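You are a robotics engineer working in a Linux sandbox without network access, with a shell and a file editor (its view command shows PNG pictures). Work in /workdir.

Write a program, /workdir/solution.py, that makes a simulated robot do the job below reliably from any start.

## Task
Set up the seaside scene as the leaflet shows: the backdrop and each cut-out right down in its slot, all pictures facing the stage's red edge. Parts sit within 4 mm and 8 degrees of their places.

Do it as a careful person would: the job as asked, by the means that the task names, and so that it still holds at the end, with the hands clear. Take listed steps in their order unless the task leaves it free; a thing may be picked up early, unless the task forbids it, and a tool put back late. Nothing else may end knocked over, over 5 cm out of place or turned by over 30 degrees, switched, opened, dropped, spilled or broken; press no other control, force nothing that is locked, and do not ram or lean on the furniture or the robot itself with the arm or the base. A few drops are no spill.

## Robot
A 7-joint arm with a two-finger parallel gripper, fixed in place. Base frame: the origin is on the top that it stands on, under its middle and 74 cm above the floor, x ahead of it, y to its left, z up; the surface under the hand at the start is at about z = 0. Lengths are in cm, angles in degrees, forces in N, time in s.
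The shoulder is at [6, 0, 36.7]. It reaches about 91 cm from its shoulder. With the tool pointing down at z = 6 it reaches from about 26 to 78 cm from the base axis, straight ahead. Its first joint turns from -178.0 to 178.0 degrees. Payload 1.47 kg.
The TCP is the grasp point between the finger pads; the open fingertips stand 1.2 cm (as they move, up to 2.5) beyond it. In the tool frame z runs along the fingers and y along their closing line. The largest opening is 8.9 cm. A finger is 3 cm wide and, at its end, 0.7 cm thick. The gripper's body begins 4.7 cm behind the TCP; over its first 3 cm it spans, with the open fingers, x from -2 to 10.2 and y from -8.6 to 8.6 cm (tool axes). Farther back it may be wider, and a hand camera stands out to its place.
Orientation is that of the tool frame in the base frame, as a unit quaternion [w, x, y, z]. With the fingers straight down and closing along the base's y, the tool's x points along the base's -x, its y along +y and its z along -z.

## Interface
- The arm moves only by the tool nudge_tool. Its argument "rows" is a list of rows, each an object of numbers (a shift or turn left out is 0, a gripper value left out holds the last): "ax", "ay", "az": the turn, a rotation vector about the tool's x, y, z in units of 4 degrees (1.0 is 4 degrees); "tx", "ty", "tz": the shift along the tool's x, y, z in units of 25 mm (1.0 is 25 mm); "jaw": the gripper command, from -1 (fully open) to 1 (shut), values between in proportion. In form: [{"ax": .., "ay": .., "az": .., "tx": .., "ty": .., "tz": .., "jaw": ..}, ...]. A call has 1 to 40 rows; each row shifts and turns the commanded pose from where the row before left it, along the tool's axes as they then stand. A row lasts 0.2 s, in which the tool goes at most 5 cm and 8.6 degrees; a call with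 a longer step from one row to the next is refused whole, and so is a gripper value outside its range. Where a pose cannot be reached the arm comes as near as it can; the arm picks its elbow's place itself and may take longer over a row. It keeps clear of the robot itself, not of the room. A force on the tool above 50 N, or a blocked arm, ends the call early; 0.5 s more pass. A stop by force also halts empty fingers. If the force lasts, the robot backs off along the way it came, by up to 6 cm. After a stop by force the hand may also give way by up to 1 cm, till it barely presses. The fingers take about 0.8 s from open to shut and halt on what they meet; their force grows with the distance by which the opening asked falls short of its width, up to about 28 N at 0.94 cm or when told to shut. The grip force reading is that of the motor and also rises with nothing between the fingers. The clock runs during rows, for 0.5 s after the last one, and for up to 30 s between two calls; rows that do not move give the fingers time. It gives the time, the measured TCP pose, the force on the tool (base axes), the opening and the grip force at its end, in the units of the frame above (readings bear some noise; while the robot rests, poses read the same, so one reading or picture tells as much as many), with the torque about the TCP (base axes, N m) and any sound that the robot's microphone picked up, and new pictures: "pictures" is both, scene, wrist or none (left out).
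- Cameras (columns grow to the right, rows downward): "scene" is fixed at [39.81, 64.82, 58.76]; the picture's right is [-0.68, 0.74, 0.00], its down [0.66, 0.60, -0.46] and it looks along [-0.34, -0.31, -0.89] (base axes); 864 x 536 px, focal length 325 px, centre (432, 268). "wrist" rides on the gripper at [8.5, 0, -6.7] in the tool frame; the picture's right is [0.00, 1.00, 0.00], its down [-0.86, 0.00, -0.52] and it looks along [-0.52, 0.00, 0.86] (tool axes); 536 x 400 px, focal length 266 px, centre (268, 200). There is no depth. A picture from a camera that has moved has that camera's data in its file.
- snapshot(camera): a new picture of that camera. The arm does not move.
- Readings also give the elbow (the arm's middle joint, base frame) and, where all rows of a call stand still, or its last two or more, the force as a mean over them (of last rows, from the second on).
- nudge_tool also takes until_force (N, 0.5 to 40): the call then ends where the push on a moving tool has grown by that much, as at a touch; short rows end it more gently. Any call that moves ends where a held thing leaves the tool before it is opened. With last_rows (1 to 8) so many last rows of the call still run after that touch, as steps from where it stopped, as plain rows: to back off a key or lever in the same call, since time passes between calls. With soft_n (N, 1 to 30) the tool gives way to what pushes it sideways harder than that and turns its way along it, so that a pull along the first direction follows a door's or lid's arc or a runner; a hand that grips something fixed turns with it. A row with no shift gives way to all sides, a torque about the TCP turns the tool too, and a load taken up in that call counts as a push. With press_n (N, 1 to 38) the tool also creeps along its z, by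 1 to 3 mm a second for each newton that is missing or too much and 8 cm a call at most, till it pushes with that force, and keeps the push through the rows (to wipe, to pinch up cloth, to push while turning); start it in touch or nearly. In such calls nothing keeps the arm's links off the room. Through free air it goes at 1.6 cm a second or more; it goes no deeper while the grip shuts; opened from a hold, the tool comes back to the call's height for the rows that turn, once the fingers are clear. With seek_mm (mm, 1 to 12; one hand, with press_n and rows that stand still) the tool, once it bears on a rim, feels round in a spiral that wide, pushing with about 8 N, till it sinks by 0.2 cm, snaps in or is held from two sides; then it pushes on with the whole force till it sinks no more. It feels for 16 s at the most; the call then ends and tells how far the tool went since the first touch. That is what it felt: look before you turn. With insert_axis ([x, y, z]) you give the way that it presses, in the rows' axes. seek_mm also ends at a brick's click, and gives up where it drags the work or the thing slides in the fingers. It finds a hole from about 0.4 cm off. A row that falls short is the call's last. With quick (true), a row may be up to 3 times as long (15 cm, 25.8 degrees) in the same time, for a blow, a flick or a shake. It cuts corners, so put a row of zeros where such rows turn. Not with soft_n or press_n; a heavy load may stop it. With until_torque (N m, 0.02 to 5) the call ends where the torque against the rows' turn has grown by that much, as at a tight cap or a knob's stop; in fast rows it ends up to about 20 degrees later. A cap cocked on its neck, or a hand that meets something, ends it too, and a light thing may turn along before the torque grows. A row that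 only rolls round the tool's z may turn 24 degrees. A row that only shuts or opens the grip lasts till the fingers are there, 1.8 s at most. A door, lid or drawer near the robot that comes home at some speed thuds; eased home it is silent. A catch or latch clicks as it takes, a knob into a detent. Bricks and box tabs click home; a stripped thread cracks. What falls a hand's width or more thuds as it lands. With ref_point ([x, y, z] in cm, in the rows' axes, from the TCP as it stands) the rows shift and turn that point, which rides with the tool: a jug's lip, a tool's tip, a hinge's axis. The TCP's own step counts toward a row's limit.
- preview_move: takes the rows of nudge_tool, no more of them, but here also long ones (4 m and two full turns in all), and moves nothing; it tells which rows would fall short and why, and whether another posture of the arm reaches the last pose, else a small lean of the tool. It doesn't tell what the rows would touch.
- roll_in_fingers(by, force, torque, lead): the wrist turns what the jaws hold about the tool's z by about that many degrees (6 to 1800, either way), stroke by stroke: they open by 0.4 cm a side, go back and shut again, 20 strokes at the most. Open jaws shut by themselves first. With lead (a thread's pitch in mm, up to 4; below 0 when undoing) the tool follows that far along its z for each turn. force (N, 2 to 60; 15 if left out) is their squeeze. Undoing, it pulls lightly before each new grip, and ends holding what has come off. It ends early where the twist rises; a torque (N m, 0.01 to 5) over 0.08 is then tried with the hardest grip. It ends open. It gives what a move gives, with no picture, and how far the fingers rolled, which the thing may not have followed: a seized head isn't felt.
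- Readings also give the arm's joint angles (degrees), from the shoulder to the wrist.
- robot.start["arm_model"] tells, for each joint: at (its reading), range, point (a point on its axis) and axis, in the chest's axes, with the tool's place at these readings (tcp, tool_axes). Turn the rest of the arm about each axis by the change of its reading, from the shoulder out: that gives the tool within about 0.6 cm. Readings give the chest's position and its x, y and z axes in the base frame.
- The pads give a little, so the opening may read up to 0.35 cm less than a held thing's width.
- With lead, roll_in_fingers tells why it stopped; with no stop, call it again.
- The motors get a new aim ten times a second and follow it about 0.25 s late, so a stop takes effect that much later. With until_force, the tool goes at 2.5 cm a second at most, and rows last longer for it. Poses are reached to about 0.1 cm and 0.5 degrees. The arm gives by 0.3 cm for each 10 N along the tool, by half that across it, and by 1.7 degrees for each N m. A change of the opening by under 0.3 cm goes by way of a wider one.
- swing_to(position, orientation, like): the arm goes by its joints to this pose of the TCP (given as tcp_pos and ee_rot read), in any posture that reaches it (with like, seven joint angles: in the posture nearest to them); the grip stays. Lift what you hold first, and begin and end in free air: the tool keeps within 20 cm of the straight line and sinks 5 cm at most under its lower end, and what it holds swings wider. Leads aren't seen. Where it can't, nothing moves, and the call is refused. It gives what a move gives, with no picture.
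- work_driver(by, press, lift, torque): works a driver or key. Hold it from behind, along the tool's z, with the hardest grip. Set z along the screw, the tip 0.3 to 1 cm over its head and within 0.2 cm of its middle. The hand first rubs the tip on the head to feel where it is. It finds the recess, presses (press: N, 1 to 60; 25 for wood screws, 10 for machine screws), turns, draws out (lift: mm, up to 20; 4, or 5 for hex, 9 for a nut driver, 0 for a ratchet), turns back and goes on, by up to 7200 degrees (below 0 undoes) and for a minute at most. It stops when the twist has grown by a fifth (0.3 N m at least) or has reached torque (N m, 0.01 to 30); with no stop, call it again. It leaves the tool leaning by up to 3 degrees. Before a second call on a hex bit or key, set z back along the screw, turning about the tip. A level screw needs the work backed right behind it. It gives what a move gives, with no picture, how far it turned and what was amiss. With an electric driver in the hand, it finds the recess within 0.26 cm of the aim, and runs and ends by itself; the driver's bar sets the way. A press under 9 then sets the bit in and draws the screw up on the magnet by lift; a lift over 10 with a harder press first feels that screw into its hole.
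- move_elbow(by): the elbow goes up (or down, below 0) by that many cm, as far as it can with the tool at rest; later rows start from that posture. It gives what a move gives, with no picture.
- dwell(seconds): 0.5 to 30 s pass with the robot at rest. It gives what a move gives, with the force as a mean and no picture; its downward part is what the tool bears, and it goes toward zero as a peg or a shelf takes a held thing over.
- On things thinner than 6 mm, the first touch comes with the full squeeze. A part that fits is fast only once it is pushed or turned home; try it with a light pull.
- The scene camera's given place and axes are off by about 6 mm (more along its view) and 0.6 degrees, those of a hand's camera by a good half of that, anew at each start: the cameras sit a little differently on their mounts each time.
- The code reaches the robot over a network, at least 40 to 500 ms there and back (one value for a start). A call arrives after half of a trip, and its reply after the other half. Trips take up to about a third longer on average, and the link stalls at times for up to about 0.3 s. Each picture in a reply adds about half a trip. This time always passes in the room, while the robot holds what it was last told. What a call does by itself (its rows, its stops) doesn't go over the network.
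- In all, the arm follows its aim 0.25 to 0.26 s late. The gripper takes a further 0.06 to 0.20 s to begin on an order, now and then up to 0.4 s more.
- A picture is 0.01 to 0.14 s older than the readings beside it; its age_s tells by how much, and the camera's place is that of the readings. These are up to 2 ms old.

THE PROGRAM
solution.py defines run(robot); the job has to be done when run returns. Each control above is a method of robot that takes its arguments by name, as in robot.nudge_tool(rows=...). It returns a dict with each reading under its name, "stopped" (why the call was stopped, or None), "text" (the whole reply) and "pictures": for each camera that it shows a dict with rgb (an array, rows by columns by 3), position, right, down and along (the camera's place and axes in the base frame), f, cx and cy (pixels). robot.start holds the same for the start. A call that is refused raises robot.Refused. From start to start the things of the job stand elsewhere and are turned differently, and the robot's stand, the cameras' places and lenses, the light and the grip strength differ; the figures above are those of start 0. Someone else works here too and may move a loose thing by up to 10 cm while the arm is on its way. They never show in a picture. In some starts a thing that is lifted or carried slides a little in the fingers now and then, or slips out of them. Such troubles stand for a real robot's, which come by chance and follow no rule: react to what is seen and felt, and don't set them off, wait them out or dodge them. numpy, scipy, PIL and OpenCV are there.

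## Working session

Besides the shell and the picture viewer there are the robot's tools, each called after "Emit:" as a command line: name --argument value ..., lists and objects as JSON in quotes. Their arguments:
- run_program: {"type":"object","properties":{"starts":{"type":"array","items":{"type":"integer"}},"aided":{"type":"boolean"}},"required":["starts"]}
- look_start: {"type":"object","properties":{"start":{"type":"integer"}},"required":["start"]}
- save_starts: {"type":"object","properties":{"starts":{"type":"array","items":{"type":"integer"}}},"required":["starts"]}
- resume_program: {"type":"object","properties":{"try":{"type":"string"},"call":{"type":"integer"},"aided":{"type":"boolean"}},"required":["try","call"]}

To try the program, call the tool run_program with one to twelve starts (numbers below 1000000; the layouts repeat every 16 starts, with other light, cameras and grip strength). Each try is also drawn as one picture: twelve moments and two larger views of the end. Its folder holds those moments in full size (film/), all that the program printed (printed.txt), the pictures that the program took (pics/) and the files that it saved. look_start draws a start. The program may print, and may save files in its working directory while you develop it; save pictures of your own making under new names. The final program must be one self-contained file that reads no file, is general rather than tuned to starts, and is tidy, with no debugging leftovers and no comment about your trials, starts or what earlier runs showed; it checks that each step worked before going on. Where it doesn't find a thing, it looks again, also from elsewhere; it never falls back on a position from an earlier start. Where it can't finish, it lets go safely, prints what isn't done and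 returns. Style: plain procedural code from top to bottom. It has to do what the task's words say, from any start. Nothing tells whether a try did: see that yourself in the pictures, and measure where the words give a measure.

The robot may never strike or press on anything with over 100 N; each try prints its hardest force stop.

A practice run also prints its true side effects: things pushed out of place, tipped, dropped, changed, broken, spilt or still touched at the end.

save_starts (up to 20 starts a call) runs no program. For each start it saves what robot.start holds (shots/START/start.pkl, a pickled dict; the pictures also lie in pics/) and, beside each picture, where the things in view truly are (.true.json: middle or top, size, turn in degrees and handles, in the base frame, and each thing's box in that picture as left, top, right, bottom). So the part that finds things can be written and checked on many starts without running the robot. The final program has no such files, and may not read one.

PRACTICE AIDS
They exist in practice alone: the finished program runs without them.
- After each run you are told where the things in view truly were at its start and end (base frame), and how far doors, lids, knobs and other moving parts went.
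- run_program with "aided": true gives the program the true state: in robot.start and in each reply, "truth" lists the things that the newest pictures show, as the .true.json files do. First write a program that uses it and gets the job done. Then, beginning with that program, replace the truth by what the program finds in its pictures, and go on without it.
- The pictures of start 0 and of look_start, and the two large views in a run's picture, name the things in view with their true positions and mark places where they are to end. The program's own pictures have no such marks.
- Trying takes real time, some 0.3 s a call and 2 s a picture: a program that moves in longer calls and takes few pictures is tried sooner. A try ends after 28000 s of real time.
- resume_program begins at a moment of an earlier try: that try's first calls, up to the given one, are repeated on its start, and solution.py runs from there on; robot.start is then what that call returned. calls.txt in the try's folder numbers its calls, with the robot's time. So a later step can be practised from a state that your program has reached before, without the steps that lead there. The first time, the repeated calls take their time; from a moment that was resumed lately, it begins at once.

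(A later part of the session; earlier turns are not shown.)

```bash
    return job.robot.preview_move(rows=rows_along([job.aim] + list(ways)))["text"].startswith("every row is in reach")


def lift_elbow(job):
    note(job, job.robot.move_elbow(by=30))
    job.aim = between(job.aim, job.tool, 0.7)


E
cat > dev/d_see.py <<'E'
# ---------------------------------------------------------------- looking

def newest_view(job):
    picture = job.reply["pictures"]["wrist"]
    camera = np.eye(4)
    camera[:3] = np.transpose([picture[key] for key in ("right", "down", "along", "position")])
    lens = np.array([[picture["f"], 0, picture["cx"] - 0.5], [0, picture["f"], picture["cy"] - 0.5], [0, 0, 1]])
    return SimpleNamespace(rgb=np.float32(picture["rgb"]), camera=camera, lens=lens, blurred={})


def look(job, target, bearing, elevation, distance, yaws=None):
    """A picture of the target, seen along this bearing from this far above the level; None if the arm can't take it."""
    sight = pose(turn=(0, 0, bearing))[:3, :3] @ [np.cos(np.radians(elevation)), 0, -np.sin(np.radians(elevation))]
    hand, fixed = solids(np.eye(4), hand_boxes(OPEN)), obstacles(job)
    goals = []
    for yaw in yaws or bearing + np.arange(-180, 180, 30):
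        camera = pointing_down(yaw) @ job.camera
        ray = camera[:3, :3] @ [0, -np.sin(0.25), np.cos(0.25)]
        axis = np.cross(ray, sight)
        camera = pose(turn=axis / (norm(axis) + 1e-9) * np.degrees(np.arccos(min(1, ray @ sight)))) @ camera
        camera[:3, 3] = target - distance * sight
        goals.append(camera @ inv(job.camera))
    goals.sort(key=lambda goal: norm(turn_of(inv(job.aim) @ goal)) + 1.5 * tilt(goal))
    for goal in goals[:4]:
        ways = route(job, job.aim, goal, hand, fixed) if clearance(goal, hand, fixed) > 2 else None
        if ways is not None and in_reach(job, ways + [goal]):
            if follow(job, ways[:-1]) and move(job, goal, rest=1, pictures="wrist"):
                return newest_view(job)
    return None


def look_round(job, target, directions, count, distance=24):
    """Pictures of the target from the first few of these bearings and elevations that the arm can take."""
    views = []
    for bearing, elevation in directions:
        view = look(job, target, bearing, elevation, distance) or look(job, target, bearing, elevation, distance + 8)
        views += [view] if view else []
        if len(views) == count:
            break
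    return views


def colours_at(picture, pixels):
    """The picture's colours at homogeneous pixel positions, given as [row, axis, column]."""
    depth = np.maximum(pixels[:, 2], 1)
    return cv2.remap(picture, np.float32(pixels[:, 0] / depth), np.float32(pixels[:, 1] / depth), cv2.INTER_LINEAR)


def colours_on_stage(job, view, points):
    to_pixels = view.lens @ (inv(view.camera @ job.mount) @ job.stage)[:3]
    return colours_at(view.rgb, np.swapaxes(apply(to_pixels, points), 1, 2))


def contrast(difference, hue, light):
    """The squared size of colour differences, in units of a change of hue and a change of brightness."""
    red, green, blue = np.moveaxis(difference, -1, 0)
    return ((red - green) ** 2 + (blue - green) ** 2) / np.float32(2 * hue ** 2) + ((red + green + blue) / (3 * light)) ** 2


def likeness(job, model, poses, views, level):
    """How well the pictures show the model at each pose, from 0 to 1: its print or bare back, and its outline."""
    if len(poses) > 2000:
        return np.concatenate([likeness(job, model, poses[i:i + 2000], views, level) for i in range(0, len(poses), 2000)])
    samples = model.levels[level]
    total, weights = np.zeros(len(poses)), 0.3
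    for view in views:
        in_camera = inv(view.camera @ job.mount) @ poses
        eye = np.float32(-np.einsum("nij,ni->nj", in_camera[:, :3, :3], in_camera[:, :3, 3]))
        right, down, depth = (in_camera[:, :3] @ np.append(model.middle, 1)).T
        beside_fingers = (down < 0.05 * depth) | (abs(right) > 0.15 * depth + 0.9 * down)
        seen = (abs(right) < 0.95 * depth) & (abs(down) < 0.7 * depth) & beside_fingers
        weight = seen * np.clip(3 * abs(eye[:, 0]) / norm(eye - model.middle, axis=1) - 0.4, 0, 1)
        seen = weight > 0
        if not seen.any():
            continue
        if samples.blur not in view.blurred:
            view.blurred[samples.blur] = cv2.GaussianBlur(view.rgb, (0, 0), 5 * samples.blur) / job.tint
        to_pixels, eye = np.float32(view.lens @ in_camera[seen, :3]), eye[seen]
        face = np.sign(eye[:, :1]) * THICK / 2

        def colours(points, plane):
            pixels = to_pixels[..., 1:3] @ points.T + to_pixels[..., 3:] + to_pixels[..., :1] * plane[:, None]
            return colours_at(view.blurred[samples.blur], pixels)

        found = colours(samples.points, face)
        wanted = np.where(face[:, None] < 0, samples.colours, np.float32(PAINTS["wood"]))
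        error = found * (wanted.mean((1, 2)) / (found.mean((1, 2)) + 1))[:, None, None] - wanted
        paint = (1 / (1 + contrast(error, np.where(face < 0, 22, 10), 55))).mean(1)
        wall_shows = eye[:, 1:] @ samples.normals.T > (samples.rim * samples.normals).sum(1)
        inner, outer = (colours(samples.rim + np.float32(side * samples.blur) * samples.normals, np.where(wall_shows, -face, face))
                        for side in (-0.8, 0.8))
        edge = 1 - (1 / (1 + contrast(np.log((inner + 8) / (outer + 8)), 0.06, 0.25))).mean(1)
        total[seen] += weight[seen] * paint * edge
        weights = weights + weight
    return total / weights


def best_pose(job, model, poses, views, freedom, schedule, pivot=(0, 0, 0)):
    """Keeps the likeliest poses and improves them by ever smaller random steps; gives the best and its likeness."""
    poses, pivot = np.reshape(poses, (-1, 4, 4)), pose(pivot)
    for level, keep, tries, step in schedule:
        poses = poses[np.argsort(-likeness(job, model, poses, views, level))[:keep]]
        for size in (step, 0.8 * step, 0.65 * step, 0.5 * step):
            steps = job.random.normal(size=(len(poses), tries, 6)) * size * np.array(freedom)
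            steps[:, 0] = 0
            trials = poses[:, None] @ pivot @ pose(steps[..., :3], steps[..., 3:]) @ inv(pivot)
            scores = likeness(job, model, trials.reshape(-1, 4, 4), views, level).reshape(-1, tries)
            poses = trials[np.arange(len(poses)), scores.argmax(1)]
    return poses[scores.max(1).argmax()], scores.max()


def grid(*axes):
    return np.array(list(product(*axes)), float)


# ---------------------------------------------------------------- finding the stage

def stage_edges():
    """Points on the slots' mouths and on the stage's rim, and for each the direction from light to dark."""
    edges = [(10, y, 0, 1, 0, 0) for y in range(-14, 15, 2)]
    for side in (-1, 1):
        edges += [(x, 15 * side, 0, 0, side, 0) for x in range(-8, 10, 2)]
        for x, y, half in SLOTS:
            edges += [(x + 0.55 * side, y + d, 0, -side, 0, 0) for d in np.linspace(0.6 - half, half - 0.6, int(half) + 2)]
            edges += [(x + d, y + half * side, 0, 0, -side, 0) for d in (-0.15, 0.15)]
    return np.hsplit(np.array(edges, float), 2)


def fit_stage(job, views, calibrate=False):
    """Fits the stage's place to its edges in the pictures, and with calibrate the camera's seat on the hand too.

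    Tells whether the edges agree; if they don't, nothing is changed.
    """
    points, normals = stage_edges()
    trial = SimpleNamespace(stage=job.stage, mount=job.mount)
    for reach in (0.9, 0.6, 0.3, 0.3):
        offsets = np.arange(-reach - 0.1, reach + 0.11, 0.025)
        sightings = []
        for view in views:
            colours = colours_on_stage(trial, view, points[:, None] + offsets[:, None] * normals[:, None]) / job.tint
            light = colours[..., :2].mean(-1)
            drop = light[:, :-8] - light[:, 8:]
            peak, size = drop.argmax(1), drop.max(1)
            bright = colours[np.arange(len(peak)), peak] + 1
            cream = contrast(np.log(bright / PAINTS["cream"]), 0.15, 99) < 1
            good = cream & (size > 0.2 * bright[:, 1]) & (light.min(1) > 5) & (peak > 0) & (peak < drop.shape[1] - 1)
            weights = np.maximum(drop - 0.7 * size[:, None], 1e-9) * (abs(np.arange(drop.shape[1]) - peak[:, None]) < 8)
            found = points + normals * (weights @ offsets[4:-4] / weights.sum(1))[:, None]
            sightings.append((view, good, apply(inv(view.camera @ trial.mount) @ trial.stage, found[good])))

        def changed(x):
            extra = x[4:] * calibrate
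            return trial.stage @ pose((x[0], x[1], extra[0]), (0, 0, x[2])), trial.mount @ pose(extra[1:4], extra[4:])

        def misses(x):
            stage, mount = changed(x)
            result = [0.01 * x]
            for view, good, rays in sightings:
                camera = inv(stage) @ view.camera @ mount
                rays = rays @ camera[:3, :3].T
                hits = camera[:3, 3] - rays * camera[2, 3] / rays[:, 2:]
                result.append(((hits - points[good]) * normals[good]).sum(1) - x[3])
            return np.concatenate(result)

        solution = least_squares(misses, np.zeros(11), loss="cauchy", f_scale=reach / 8)
        trial.stage, trial.mount = changed(solution.x)
    agree = abs(solution.fun[11:]) < (0.08 if job.calibrated or calibrate else 0.25)
    across = np.concatenate([normals[good, 0] == 0 for _, good, _ in sightings])
    if min((agree & across).sum(), (agree & ~across).sum()) < 8 or agree.mean() < 0.6:
        return False
    for name in job.seated:
        job.where[name] = trial.stage @ inv(job.stage) @ job.where[name]
    job.stage, job.mount = trial.stage, trial.mount
    return True


def spot_stage(job, view, around):
    """Searches one picture for the stage, turned any way, and tells whether it is there."""
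    places = grid(np.arange(-40, 41, 1.5), np.arange(-40, 41, 1.5), [0], np.arange(0, 360, 8))
    poses = pose(places[:, :3] + around, places[:, 3:] * [0, 0, 1]) @ STAGE_PRINT
    found, score = best_pose(job, STAGE, poses, [view], (0, 1, 1, 4, 0, 0), [(2, 300, 12, 0.8), (1, 30, 30, 0.4), (0, 3, 60, 0.2)], STAGE.middle)
    if score < 0.25:
        return False
    found = found @ inv(STAGE_PRINT)
    for name in job.seated:
        job.where[name] = found @ inv(job.stage) @ job.where[name]
    job.stage = found
    return True


def find_stage(job):
    """Looks down at the table, ever farther round the robot, till the stage shows."""
    first = heading(job.tool[:2, 3])
    for swing in (0, -30, 30, -60, 60, -90, 90, -120, -150):
        target = apply(pose(turn=(0, 0, first + swing)), (45, 0, -TABLE))
        view = look(job, target, first + swing, 85, 42)
        if view:
            pixels = view.rgb[::4, ::4].reshape(-1, 3) + 1
            white = np.median(pixels[pixels.min(1) >= np.percentile(pixels.min(1), 80)], axis=0)
            job.tint = np.float32(white / white[1])
            if spot_stage(job, view, target) and calibrate_camera(job):
                return True
    return False


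def calibrate_camera(job):
    """Views the stage from several sides, to learn its place, the camera's true seat and the colour of the light."""
    front, views = heading(job.stage[:3, 0]), []
    for bearing, elevation, yaw in [(0, 85, 0), (25, 70, 25), (-135, 72, -40), (-100, 68, -150), (-25, 60, -90)]:
        view = look(job, job.stage[:3, 3], front + bearing, elevation, 27, [front + yaw, front + yaw / 2 - 40])
        if view and (views or spot_stage(job, view, job.stage[:3, 3])):
            views.append(view)
    if len(views) < 3 or not fit_stage(job, views, calibrate=True):
        return False
    bare = grid((-4.5, 0.5, 5.5), range(-12, 13, 2), [0])[None]
    cream = np.concatenate([colours_on_stage(job, view, bare)[0] for view in views]) + 1
    job.tint = np.float32(np.median(cream / cream[:, 1:2], axis=0) * PAINTS["cream"][1] / PAINTS["cream"])
    job.calibrated = True
    return True


def check_stage(job, views):
    """Follows the stage, which is loose, and searches for it if it is no longer where it was."""
    if views and fit_stage(job, views):
        return True
    for bearing, elevation in [(0, 75), (-60, 65), (60, 65)]:
        view = look(job, job.stage[:3, 3], heading(job.stage[:3, 0]) + bearing, elevation, 34)
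        if view and (fit_stage(job, [view]) or spot_stage(job, view, job.stage[:3, 3]) and fit_stage(job, [view])):
            return True
    return False


# ---------------------------------------------------------------- finding the parts

SURE = 0.22
FINE = [(1, 5, 40, 0.25), (0, 1, 120, 0.08), (0, 1, 120, 0.03)]


def find_racks(job):
    """Finds the parts where they stand on either side of the stage, looking again from elsewhere for any that is missing."""
    front, views = heading(job.stage[:3, 0]), []
    standing = job.stage @ pose(grid(np.arange(-20, 24, 0.6), np.arange(-40, 40, 0.6), [RACK]))
    for spot, turn, elevation in [(24, 0, 45), (-24, -35, 45), (24, 35, 40), (-24, -55, 35), (0, 0, 45), (-24, 0, 55), (32, 10, 55)]:
        target = apply(job.stage, (2, spot, 3))
        views += look_round(job, target, [(front + turn, elevation), (front + turn + np.sign(spot) * 20, elevation)], 1, 30)
        for name, model in MODELS.items():
            if name not in job.where and views:
                found, score = best_pose(job, model, standing, views[-1:], (1, 1, 0, 0, 0, 0), [(2, 60, 10, 0.4)] + FINE[:2])
                if score > SURE:
                    job.where[name] = job.racks[name] = found
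        if len(job.where) == len(MODELS):
            return


def face_views(job, name, where):
    """Two pictures of the part's printed side if it stands, or of the side that is up if it lies."""
    facing = where[:3, 0] * (-1 if where[2, 0] > 0.3 else 1)
    bearing, steep = heading(facing), abs(facing[2]) > 0.7
    turns = [(0, 40), (30, 58), (-30, 58), (-40, 35), (40, 35), (-55, 45), (55, 45), (0, 65), (-65, 30), (65, 30)]
    directions = [(heading(job.stage[:3, 0]) + turn, 65) for turn in (0, -100, 100, 180, -50, 50)] if steep else \
        [(bearing + turn, elevation) for turn, elevation in turns]
    return look_round(job, apply(where, MODELS[name].middle), directions, 2, 20 + 4 * MODELS[name].grain)


def measure(job, name, where, views):
    """The part's pose near the given one. If it stood upright and the pictures allow that, it is taken to stand so still."""
    model = MODELS[name]
    near = where @ pose(grid((-0.6, 0, 0.6), (-0.6, 0, 0.6), [0]))
    plain, plain_score = best_pose(job, model, near, views, (1, 1, 0, 0, 0, 0), FINE)
    free, score = best_pose(job, model, plain, views, (1, 1, 1, 12, 12, 12), FINE + FINE[1:], model.middle)
    return (plain, plain_score) if where[2, 2] > 0.9999 and plain_score > 0.88 * score else (free, score)


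def any_poses(job, model, around, radius, count=500000):
    """Random poses in which a fallen part may have come to rest near that point: flat, aslant or on edge."""
    random = job.random
    slant = random.normal(size=(count, 3)) * [1, 1, 0] * random.choice([0, 15, 55], (count, 1))
    poses = pose(turn=slant) @ pose(turn=random.uniform(0, 360, (count, 1)) * [0, 0, 1])
    poses = poses @ pose(turn=random.choice([-90, 90], (count, 1)) * [0, 1, 0])
    corners = np.vstack([model.rim[::30], [(-model.tab, -TAB), (model.tab, -TAB)]])
    lowest = (poses[:, 2, 1:3] @ corners.T).min(1) - abs(poses[:, 2, 0]) * THICK / 2
    poses[:, :2, 3] = around[:2] + random.uniform(-radius, radius, (count, 2)) - poses[:, :2, :3] @ model.middle
    poses[:, 2, 3] = job.stage[2, 3] + random.choice([0, 0, RACK, -TAB, BOARD, BOARD, TABLE], count) - lowest
    return poses


def search(job, name, around):
    """Searches for a part that is not where it was, in any pose and ever farther afield; tells whether it was found."""
    model, front = MODELS[name], heading(job.stage[:3, 0])
    for dx, dy in [(0, 0), (-4, 12), (-4, -12), (-14, 0), (10, 0), (-4, 26), (-4, -26)]:
        target = np.append(around[:2], job.stage[2, 3]) + job.stage[:3, :3] @ (dx, dy, 0)
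        directions = [(front + turn, elevation) for turn, elevation in [(0, 48), (-90, 72), (90, 68), (-45, 55), (45, 55), (180, 80)]]
        views = look_round(job, target, directions, 3, 30)
        if views:
            poses = np.concatenate([any_poses(job, model, target, 11), [slot @ pose(turn=(0, 0, turn)) for slot in slots(job) for turn in (0, 180)]])
            schedule = [(2, 3000, 10, 0.5), (1, 300, 20, 0.3), (1, 30, 60, 0.15), (0, 4, 150, 0.08)]
            found, score = best_pose(job, model, poses, views, (1, 1, 1, 12, 12, 12), schedule, model.middle)
            if score > SURE:
                job.where[name] = found
                if locate(job, name):
                    return True
    job.where.pop(name, None)
    return False


def locate(job, name):
    """Looks closely at the part where it was last seen; tells whether it is there."""
    views = face_views(job, name, job.where[name])
    found, score = measure(job, name, job.where[name], views)
    if score > SURE:
        job.where[name] = found
    return score > SURE


def slots(job):
    return [job.stage @ pose((x, y, 0)) for x, y, _ in SLOTS] + list(job.racks.values())


def place_of(job, name):
    return job.stage @ pose((*LEAFLET[name], 0))


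def is_seated(job, name):
    """Looks whether the part stands right down in its slot."""
    views = face_views(job, name, place_of(job, name))
    check_stage(job, views)
    place = place_of(job, name)
    found, score = best_pose(job, MODELS[name], place, views, (1, 1, 1, 12, 12, 12), FINE + FINE[1:], MODELS[name].middle)
    _, seated_score = best_pose(job, MODELS[name], place, views, (0, 0.3, 0, 0, 10, 0), FINE[1:])
    error = inv(place) @ found
    seated = score > SURE and (seated_score > 0.93 * score or norm(error[1:3, 3]) < 0.25 and norm(turn_of(error)) < 5)
    job.where[name] = place if seated else found
    return seated


E
cat > dev/e_act.py <<'E'
# ---------------------------------------------------------------- planning a grip

def face_grips(model):
    """Grips with a pad on either face: the tool's pose in the part's frame, the width held, and a cost."""
    points = model.levels[0].points
    area = np.prod(model.boxes[1:, 4:] - model.boxes[1:, 1:3], axis=1).sum()
    reach = model.rim[:, 0].max()
    spots = grid(np.unique(np.round([0, -0.4 * reach, 0.4 * reach, -0.8 * reach, 0.8 * reach], 1)), np.arange(model.height + 0.7, 0.9, -0.35))
    for (y, z), roll, yaw in product(spots, (0, 12, -12, 24, -24, 35, -35, 45, -45, 60, -60, 90, -90, 135, -135, 180), (-90, 90)):
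        grip = pose((0, y, z), (roll, 0, 0)) @ pointing_down(yaw) @ pose((0, 0, -0.6))
        across, _, ahead = apply(inv(grip), np.column_stack([0 * points[:, 0], points])).T
        under_pads = (abs(across) < 1.5) & (ahead < 2.4)
        if under_pads.any() and ahead[under_pads].min() < 0.6 and ahead[abs(across) < 3].min() > -1.7:
            overlap = min(2.4 - ahead[under_pads].min(), 3.6)
            yield grip, THICK, 25 * (3.6 - overlap) + 20 * abs(y) / reach + 60 * max(0, 0.4 - under_pads.mean() * area / 5), (y, roll, yaw)


def edge_grips(model):
    """Grips across the part's width with the fingertips, for a part that lies."""
    heights = model.rim[:, 1]
    for z, slant, side, yaw in product(np.arange(1.0, model.height - 1, 0.25), (0, 15, 25, 35, 45, 55), (-1, 1), (0, 180)):
        band = min(1.5, 0.25 / np.sin(np.radians(slant + 1)))
        touched, swept = (model.rim[abs(heights - z) < window, 0] for window in (min(band, 0.4), band + 0.35))
        width = np.ptp(touched)
        if np.ptp(swept) < width + 0.08 and 1.5 < width < 7:
            turn = pose(turn=(0, side * (90 - slant), 0)) @ pointing_down(yaw)
            corner = np.array([1.5 * np.sign(-side * turn[0, 0]) * (slant > 0), 0, fingertip(width)])
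            tips = (-side * (THICK / 2 - 0.08), (touched.min() + touched.max()) / 2, z - band * (slant > 0))
            yield pose(tips) @ turn @ pose(-corner), width, 150 + 8 * abs(z - model.height / 2), (slant, side, yaw)


def plan(job, name, goals):
    """The best way to take the part and stand it in one of these slots; None if there is none."""
    model, where = MODELS[name], job.where[name]
    lowest = (inv(job.stage) @ where @ solids(np.eye(4), model.boxes)[0])[:, 2, 3].min()
    fixed = obstacles(job, name, TABLE if lowest < BOARD - 0.2 else BOARD)
    itself = solids(where, model.boxes)
    options = []
    for grip, width, cost, kind in list(face_grips(model)) + (list(edge_grips(model)) if where[2, 2] < 0.9 else []):
        taking = tilt(where @ grip)
        for index, goal in enumerate(goals):
            putting = tilt(goal @ grip)
            if taking < 65 and putting < 80:
                turning = norm(turn_of(inv(job.aim) @ goal @ grip)) + norm(turn_of(inv(where) @ goal))
                options.append((cost + 0.7 * (taking + putting) + 0.2 * turning + 3 * index, grip, width, goal, (index, *kind)))
    options.sort(key=lambda option: option[0])
    failed = []
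    for _, grip, width, goal, kind in options:
        gap = width + 1.0
        hand, take, held = solids(np.eye(4), hand_boxes(gap)), where @ grip, inv(grip)
        approach = take @ pose((0, 0, -5.5 if width == THICK else -3))
        if failed.count(kind) > 1 or len(failed) > 80 or clearance(path(approach, take, 2), hand, fixed).min() < (0.4 if width == THICK else 0):
            continue
        if width > THICK and clearance(take, (hand[0][2:], hand[1][2:]), itself) < 0.2:
            continue
        depths = [d for d in (TAB, 1.1, 0.85, 0.6) if clearance(raised(goal, TAB - d) @ grip, hand, fixed) > 0.45]
        if not depths or depths[0] < TAB and model.tab > 2:
            continue
        load = joined([hand, solids(held, model.boxes)])
        lifted, hover = raised(take, max(3, job.stage[2, 3] + TAB + 2.5 - where[2, 3])), raised(goal, TAB + 2.5) @ grip
        coming = route(job, job.aim, approach, hand, joined([fixed, itself]))
        carrying = route(job, lifted, hover, load, fixed)
        put = raised(goal, TAB - depths[0]) @ grip
        if coming is not None and carrying is not None and in_reach(job, coming + [take, lifted] + carrying + [put, put @ pose((0, 0, -5))]):
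            return SimpleNamespace(coming=coming, take=take, lifted=lifted, carrying=carrying, held=held, width=width, gap=gap, goal=goal, depth=depths[0])
        failed.append(kind)
    return None


# ---------------------------------------------------------------- taking and putting

def holds(job, way):
    return abs(job.gap - way.width) < (0.25 if way.width == THICK else 0.7)


def take(job, name, way):
    """Grips the part and draws it up; tells whether it is in the fingers."""
    if not follow(job, way.coming):
        return False
    set_gap(job, way.gap)
    move(job, way.take @ pose((0, 0, -4.5 if way.width == THICK else -2)))
    if not move(job, way.take, 0.5, until_force=4):
        if norm(job.tool[:3, 3] - way.take[:3, 3]) > 0.5:
            return False
        move(job, job.tool @ pose((0, 0, fingertip(way.gap) - fingertip(way.width) - 0.05)))
    held = inv(job.tool) @ job.where[name]
    set_gap(job, 0)
    if not holds(job, way):
        return False
    way.held[[0, 2], 3] = held[[0, 2], 3]
    way.held[:3, :3] = (pose(turn=turn_of(held @ inv(way.held)) * [0, 1, 0]) @ way.held)[:3, :3]
    return move(job, raised(way.take, 2), 0.5, until_force=15) and move(job, way.lifted, 2) and holds(job, way)


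def lower(job, way, part, depth):
    """Lowers the held part from the given pose till it touches or has gone that far; gives the part's pose there."""
    move(job, raised(part, -depth) @ inv(way.held), 0.3, until_force=5)
    return job.tool @ way.held


def feel_tab(job, model, way, slot):
    """Touches the bare top beside the slot with each corner of the tab, to learn how the part has slid in the fingers."""
    corner, heights = model.tab - 0.2, []
    swing = 12 if model.tab < 2 else 7
    for side in (-1, 1):
        part = slot @ pose((-1.2 if slot[2, 3] > job.stage[2, 3] - 0.1 else -0.75, 0, 2.5 + corner * np.sin(np.radians(swing)) * 2), (-side * swing, 0, 0)) @ pose((0, 0, TAB))
        if not (move(job, part @ inv(way.held), 2) and holds(job, way)):
            return
        touched = lower(job, way, part, 3.5 + corner * np.sin(np.radians(swing)))
        heights.append(apply(inv(slot) @ touched, (0, side * corner, -TAB))[2])
        move(job, raised(job.tool, 1.5), 1)
    angle = np.clip(np.degrees((heights[0] - heights[1]) / (2 * corner)), -12, 12)
    pads = pose(apply(inv(way.held), (0, 0, 1)))
    if holds(job, way):
        way.held = way.held @ pose((0, 0, -np.mean(heights))) @ pads @ pose(turn=(angle, 0, 0)) @ inv(pads)


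def insert(job, name, way):
    """Brings the tab down into the slot, trying beside it if it bears on the rim; tells whether it went in."""
    model, on_stage = MODELS[name], way.goal[2, 3] > job.stage[2, 3] - 0.1
    spot = inv(job.stage) @ way.goal
    beside = [(0, 0), (0, 0), (0, 0.35), (0, -0.35), (0.3, 0), (-0.3, 0), (0, 0.7), (0, -0.7), (0.3, 0.4), (-0.3, -0.4),
              (0.3, -0.4), (-0.3, 0.4), (0.6, 0), (-0.6, 0), (0, 1.05), (0, -1.05)]
    for attempt, (dx, dy) in enumerate(beside):
        if on_stage:
            move(job, raised(job.stage @ spot, TAB + 2.5) @ inv(way.held), 2, rest=1, pictures="wrist")
            fit_stage(job, [newest_view(job)])
        slot = job.stage @ spot if on_stage else way.goal
        above = slot @ pose((dx, dy, TAB + 2.2))
        if not (move(job, above @ inv(way.held), 2) and holds(job, way)):
            return False
        depth = TAB - (inv(slot) @ lower(job, way, above, 2.2 + way.depth))[2, 3]
        if not holds(job, way):
            return False
        if depth > min(way.depth - 0.2, 1.0):
            job.where[name] = slot
            return True
        move(job, raised(job.tool, max(depth, 0) + 2), 1)
        if attempt == 0 or abs(depth) > 0.35:
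            feel_tab(job, model, way, slot)
    return False


def let_go(job, way):
    """Eases the fingers so that the part settles between them, opens them and draws the hand back."""
    set_gap(job, way.width + 0.35)
    note(job, job.robot.dwell(seconds=0.5))
    set_gap(job, way.gap)
    move(job, job.aim @ pose((0, 0, -5)), 1.5, until_force=10)
    move(job, raised(job.aim, 3), 2)
    set_gap(job, OPEN)


def bring(job, name):
    """One attempt to move the part to its slot, or to a spare slot from which it can be gripped better."""
    lift_elbow(job)
    taken = [where[:3, 3] for other, where in job.where.items() if other != name] + [job.where[name][:3, 3]]
    spare = [slot for slot in slots(job) if min(norm(slot[:3, 3] - taken, axis=1)) > 2]
    spare.sort(key=lambda slot: norm(slot[:3, 3] - job.where[name][:3, 3]))
    way = plan(job, name, [place_of(job, name)]) or plan(job, name, [slot @ pose(turn=(0, 0, turn)) for slot in spare for turn in (0, 180)])
    if way is None:
        return None
    if take(job, name, way) and follow(job, way.carrying, 2.5) and insert(job, name, way):
        let_go(job, way)
        return way.goal[:3, 3]
    if holds(job, way):
        lower(job, way, job.tool @ way.held, 8)
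    let_go(job, way)
    return job.tool[:3, 3]


def set_up(job, name):
    """Finds the part, brings it to its slot and checks it there, again and again if it slips; tells whether it is seated."""
    around = job.stage[:3, 3]
    for _ in range(8):
        if not (name in job.where and locate(job, name) or search(job, name, around)):
            return False
        around = bring(job, name)
        if around is None:
            return False
        if norm(around[:2] - place_of(job, name)[:2, 3]) < 2 and is_seated(job, name):
            job.seated.add(name)
            return True
    return False


def run(robot):
    job = SimpleNamespace(robot=robot, random=np.random.default_rng(0), mount=np.eye(4), tint=np.ones(3, np.float32),
                          calibrated=False, stage=pose((99, 0, 3.3)), where={}, racks={}, seated=set())
    note(job, robot.start)
    job.aim = job.tool
    job.camera = inv(job.tool) @ newest_view(job).camera
    move(job, raised(job.tool, max(0, 36 - job.tool[2, 3])))
    set_gap(job, OPEN)
    if not find_stage(job):
        print("Not done: the stage was not found, so nothing was set up.")
        return
    find_racks(job)
    for name in LEAFLET:
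        set_up(job, name)
    move(job, raised(job.aim, 6))
    missing = [name for name in LEAFLET if name not in job.seated]
    print("Not done: " + ", ".join(missing) if missing else "The scene is set up.")
E
cat > dev/z_dev.py <<'E'


# ======== development tracing (not part of the final program)
import builtins, time, traceback
LOG = open('log.txt', 'w')
np.set_printoptions(precision=2, suppress=True, linewidth=200)
TRUTH = {}
def log(*a): builtins.print(*a, file=LOG, flush=True)
def fmt(m): return f"{m[:3, 3]} r{np.round(turn_of(m), 1)}"
def tru(name):
    t = next((t for n, t in TRUTH.items() if name in n), None)
    return '' if t is None else f"| true {t['centre']} yaw {t['yaw']} tilt {t['tilt']} foot {t['foot_top_z'][0]}"
def mid(name, m): return apply(m, (0, 0, (MODELS[name].height - TAB) / 2))
def wrap(fname, show):
    f = globals()[fname]
    def g(*a, **k):
        t = time.time(); r = f(*a, **k)
        s = show(r, *a, **k)
        if s is not None: log(f"[{CALLS[0]} t{a[0].reply['clock']:.0f} {time.time() - t:.0f}s] {fname} {s}")
        return r
    globals()[fname] = g
CALLS = [0]
class Counting:
    def __init__(self, robot): self._r = robot; self.start = robot.start; self.Refused = robot.Refused
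    def __getattr__(self, n):
        f = getattr(self._r, n)
        def g(**k):
            r = f(**k); CALLS[0] += 1
            for t in r.get('truth', []): TRUTH[t['name']] = t
            if n == 'preview_move' and not r['text'].startswith('every'): log('      preview', r['text'][:130])
            return r
        return g
wrap('move', lambda r, job, goal, *a, **k: None if r else f"STOP {job.tool[:3, 3]} want {goal[:3, 3]} F {job.reply['contact_force']} gap {job.gap} {(job.reply['stopped'] or '')[:70]}")
wrap('look', lambda r, job, target, b, e, d, *a: f"{target} b{b:.0f} e{e} d{d} {'tcp ' + str(job.tool[:3, 3]) if r else 'NONE'}")
wrap('fit_stage', lambda r, job, views, calibrate=False: f"{r} {fmt(job.stage)} {fmt(job.mount) if calibrate else ''} {tru('stage')[:30]}")
wrap('best_pose', lambda r, job, model, poses, views, *a: None if model is not STAGE and np.size(poses) > 1000 and np.size(poses) < 1e6 and r[1] < 0.17 else f"{next((n for n in MODELS if MODELS[n] is model), 'stage')} {fmt(r[0])} {r[1]:.3f}")
wrap('locate', lambda r, job, name: f"{name} {r} {mid(name, job.where[name])} {tru(name)}")
wrap('search', lambda r, job, name, around: f"{name} {r} around {around}")
wrap('plan', lambda r, job, name, goals: f"{name} {len(goals)} goals " + ('NONE' if r is None else f"grip {inv(r.held)[:3, 3]} w {r.width:.1f} tilt {tilt(r.take):.0f} depth {r.depth} goal {fmt(r.goal)} carry {[np.round(w[:3, 3], 1).tolist() for w in r.carrying]}"))
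wrap('take', lambda r, job, name, way: f"{name} {r} gap {job.gap}")
wrap('lower', lambda r, job, way, part, depth: f"{fmt(r)} gap {job.gap} F {job.reply['contact_force']} {tru(NOW[0])}")
wrap('feel_tab', lambda r, job, model, way, slot: f"FELT tab {apply(job.tool @ way.held, (0, 0, -TAB))} mid {mid(NOW[0], job.tool @ way.held)} r{turn_of(job.tool @ way.held)} {tru(NOW[0])}")
wrap('insert', lambda r, job, name, way: f"{name} {r}")
wrap('is_seated', lambda r, job, name: f"{name} {r} {tru(name)}")
NOW = ['']
_set_up = set_up
def set_up(job, name):
    NOW[0] = name; log('=====', name); r = _set_up(job, name); log('RESULT', name, r); return r
_run = run
def run(robot):
    try: _run(Counting(robot))
    except Exception: log(traceback.format_exc()); raise
E
cat > dev/build.sh <<'E'
#!/bin/sh
cd /workdir/dev; cat a_head.py b_prints.py c_geom.py d_see.py e_act.py > final.py
if [ "$1" = final ]; then cp final.py ../solution.py; else cat final.py z_dev.py $1 > ../solution.py; fi
E
chmod +x dev/build.sh; dev/build.sh; cd /tmp && time python3 -c "
import sys; sys.path.insert(0,'/workdir/dev')
from final import *
import time
for n,m in MODELS.items():
    t=time.time(); print(n,len(list(face_grips(m))),len(list(edge_grips(m))),round(time.time()-t,1))
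"
```

```text
backdrop 476 0 2.0
lighthouse 1276 436 1.9
balloon 1058 156 1.3
pine tree 1024 184 1.2
sailing boat 904 108 0.9
beach hut 986 184 0.8
camper van 814 168 0.7
sandcastle 862 140 0.7
parasol 944 100 0.9
real	0m13.208s
user	0m12.186s
sys	0m0.433s
```

```bash
cd /workdir; ls; ls dev; cat dev/build.sh; wc -l dev/*.py; cat dev/a_head.py dev/b_prints.py
```

```text
dev
pics
runs
shots
solution.py
start0
a_head.py
aided1.py
aided2.py
aided3.py
b_prints.py
base2.py
build.sh
c_geom.py
common.py
d_see.py
e_act.py
exp_data.py
exp_drop.py
exp_ins.py
exp_model.py
final.py
mont.py
prints.py
slips.py
tex.pkl
tex.py
v1.py
v2.py
vis.py
z_dev.py
#!/bin/sh
cd /workdir/dev; cat a_head.py b_prints.py c_geom.py d_see.py e_act.py > final.py
if [ "$1" = final ]; then cp final.py ../solution.py; else cat final.py z_dev.py $1 > ../solution.py; fi
    35 dev/a_head.py
    51 dev/aided1.py
    69 dev/aided2.py
    76 dev/aided3.py
    34 dev/b_prints.py
    30 dev/base2.py
   218 dev/c_geom.py
    34 dev/common.py
   335 dev/d_see.py
   203 dev/e_act.py
    15 dev/exp_data.py
    51 dev/exp_drop.py
    52 dev/exp_ins.py
    39 dev/exp_model.py
   825 dev/final.py
    10 dev/mont.py
    43 dev/prints.py
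    10 dev/slips.py
    24 dev/tex.py
    61 dev/v1.py
   114 dev/v2.py
    16 dev/vis.py
    52 dev/z_dev.py
  2397 total
"""Sets up the seaside scene: backdrop first, then the cut-outs row by row, as the leaflet's steps show.

Lengths are in cm and angles in degrees; a pose is a 4 x 4 matrix in the base frame.
The stage's frame lies in the middle of its top, with x pointing away from the red edge and z up.
A part's frame lies where its tab begins, with its picture facing -x and its top towards z.
"""
from itertools import product
from types import SimpleNamespace

import cv2
import numpy as np
from numpy.linalg import inv, norm
from scipy.optimize import least_squares
from scipy.spatial.transform import Rotation

# The leaflet: each part and its slot in the stage's frame, in the order of the steps.
LEAFLET = {
    "backdrop": (8, 0),
    "pine tree": (3, -10.5), "balloon": (3, -3.5), "lighthouse": (3, 10.5),
    "beach hut": (-2, -10.5), "sailing boat": (-2, 3.5),
    "sandcastle": (-7, 3.5), "parasol": (-7, -3.5), "camper van": (-7, 10.5),
}
# The stage's slots: middle and half the length of the mouth.
SLOTS = [(x, y, 1.7) for x in (-7, -2, 3) for y in (-10.5, -3.5, 3.5, 10.5)] + [(8, 0, 10.3)]
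THICK, TAB = 0.6, 1.4                       # a part's thickness and its tab's length
RACK, BOARD, TABLE = -0.6, -2.2, -3.3       # heights of their tops, from the stage's top
OPEN = 1.6                                  # the opening with which the empty hand travels
BLURS = (0.12, 0.3, 0.7)                    # the fine, middle and coarse scale of matching

PAINTS = dict(
    white=(235, 235, 235), black=(55, 55, 55), red=(190, 58, 50), sand=(200, 174, 99), orange=(235, 120, 46),
    yellow=(250, 205, 70), brown=(100, 72, 40), green=(48, 100, 58), hill=(90, 128, 75), blue=(60, 105, 170),
    haze=(156, 194, 225), teal=(53, 135, 131), pink=(214, 90, 140), sky=(121, 167, 208), sea=(63, 119, 150),
    wood=(225, 190, 145), cream=(225, 202, 162), shade=(110, 98, 78))

# Shapes in mm, as seen from the front, from the middle of the line where the part meets its tab. The first
# shape of a part is its outline. "|" starts a right half that is mirrored, "o" an oval (middle, half axes).
PRINTS = {
    "backdrop": """white | 135,0 135,130; sky | 135,53 135,130; haze | 135,53 135,85; sea | 135,17 135,53
        sand | 135,0 135,17; hill 41,53 50,65 75,72 100,74 115,82 135,85 135,53; yellow o -42,105 10,10
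        white o -98,111 22,8; white o 6,87 22,8; white o 93,113 22,8""",
    "lighthouse": """white | 23.5,0 22,4 18,7 13,10 9.5,71 12,71 12,77 8,77 8,85 10,86 1.5,97
        black | 22.5,0 20,4 13,7.5 0,9; black | 3,8 3,16; red | 11.5,17 11,28; red | 10,39 9.5,50
        red | 8,61 7.5,72; black | 11,72 11,76; sand | 6.5,76 6.5,86; red | 8.5,86 0,95""",
    "balloon": """white | 21,0 20,3 15,5.5 7.5,7.5 7.5,13 10,30 24.5,52 27,60 27.5,67 26,76 21.5,84 15,90 5,94.5
        orange | 8,30 22.5,52 26,64 24.5,75 20,83 14,89 3,93; yellow | 6,30 16,52 19.5,65 17.5,78 12,88 3,92
        orange | 4,30 11,52 12.5,65 11.5,78 2,92; red | 1.5,30 4.5,60 4,80 1,92; brown | 6,4 6,14""",
    "pine tree": """white | 20.5,0 19,3 13,6 5,7.5 5,11 27,13 27,15 17,27 21.5,29 21.5,31 14.5,43 16.5,46 11,58 12,61 2,89
        green | 3,12.5 25.5,14 11.5,29 20.5,30 9,46 15.5,46 8,60 10.5,60 0,86.5; hill | 19,0 17,3 10,5.5 0,6
        brown | 3.5,6 3.5,12.5""",
    "sailing boat": """white 26,0 26,4 24,6.5 28.5,14 27.5,17 5.5,62 11,66 0,71 -2,70 -2,60 -29,16 -29,13 -24,6.5 -26,4 -26,0
        red | 21.5,4 26,12; blue | 25,0 24,4.5; blue 1.5,30 19.5,30 17,35 1.5,35; brown | 1,15 1,68
        red 1,63 9.5,66 1,69""",
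    "beach hut": """white | 22.5,0 22.5,4 21.5,5 21.5,32 26.5,35.5 26,37.5 1.5,60; black | 22,33.5 25,36 0,58
        blue | 20.5,3 20.5,35 0,52; haze | 16.5,3 16.5,38; blue | 14,3 14,38; haze | 11,3 11,38; blue | 8,3 8,38
        white | 7,3 7,32; haze | 4,21 4,29; white o 0,42 3.5,3.5; brown | 21,0 21,3.5""",
    "camper van": """white 27.5,0 27.5,3.5 23.5,5.5 28.5,8 28.5,20 27,26 20,37 10,38.5 9,41.5 -22.5,41.5 -24,37 -28,33.5 -28.5,8 -23.5,5.5 -27.5,3.5 -27.5,0
        teal 27,8 27,19 25.5,25 19.5,35 -25,35 -27,32 -27,8; white | 27,17 27,19; sand | 26,0 26,3
        haze -23,23 -13,23 -13,32 -23,32; haze -10,23 0,23 0,32 -10,32; haze 6,23 23.5,23 19,32 6,32
        black o -15.5,8 6,6; black o 15.5,8 6,6; white o -15.5,8 2.7,2.7; white o 15.5,8 2.7,2.7""",
    "sandcastle": """white 27.5,0 26,3 22.5,6.5 22.5,27.5 8.5,29.5 8.5,33.5 4,36 10.5,40 0,45 -2,44 -2,36.5 -8.5,34 -8.5,29.5 -22.5,27.5 -22.5,6.5 -26,3 -27.5,0
        sand | 26,0 21,6 21,26 11,26 11,18 7,18 7,32; brown | 4,2.5 3.5,9 0,13; brown o -16,16.5 1.2,2.7
        brown o 16,16.5 1.2,2.7; red 0,37 8.5,40 0,43""",
    "parasol": """white 24.5,0 23,3 16.5,6 16,13 11,16.5 2.5,18 2.5,28 28.5,29.5 27.5,35 23,42.5 14,49 2.5,51.5 2.5,55 -2.5,55 -2.5,51.5 -14,49 -23,42.5 -27.5,35 -28.5,29.5 -2.5,28 -2.5,8 -13,7 -22,4 -24.5,0
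        pink | 27,31 26,35 21.5,42 13,47.5 0,50; white | 18.5,31 16,40 9,47 0,50; pink | 9.5,31 8,40 4.5,47 0,50
        sand | 23,0 20,3 12,5.5 0,6; yellow o 10,9 5.3,5.3; blue o 10,9 2,5; black | 0.6,6 0.6,31""",
}
```

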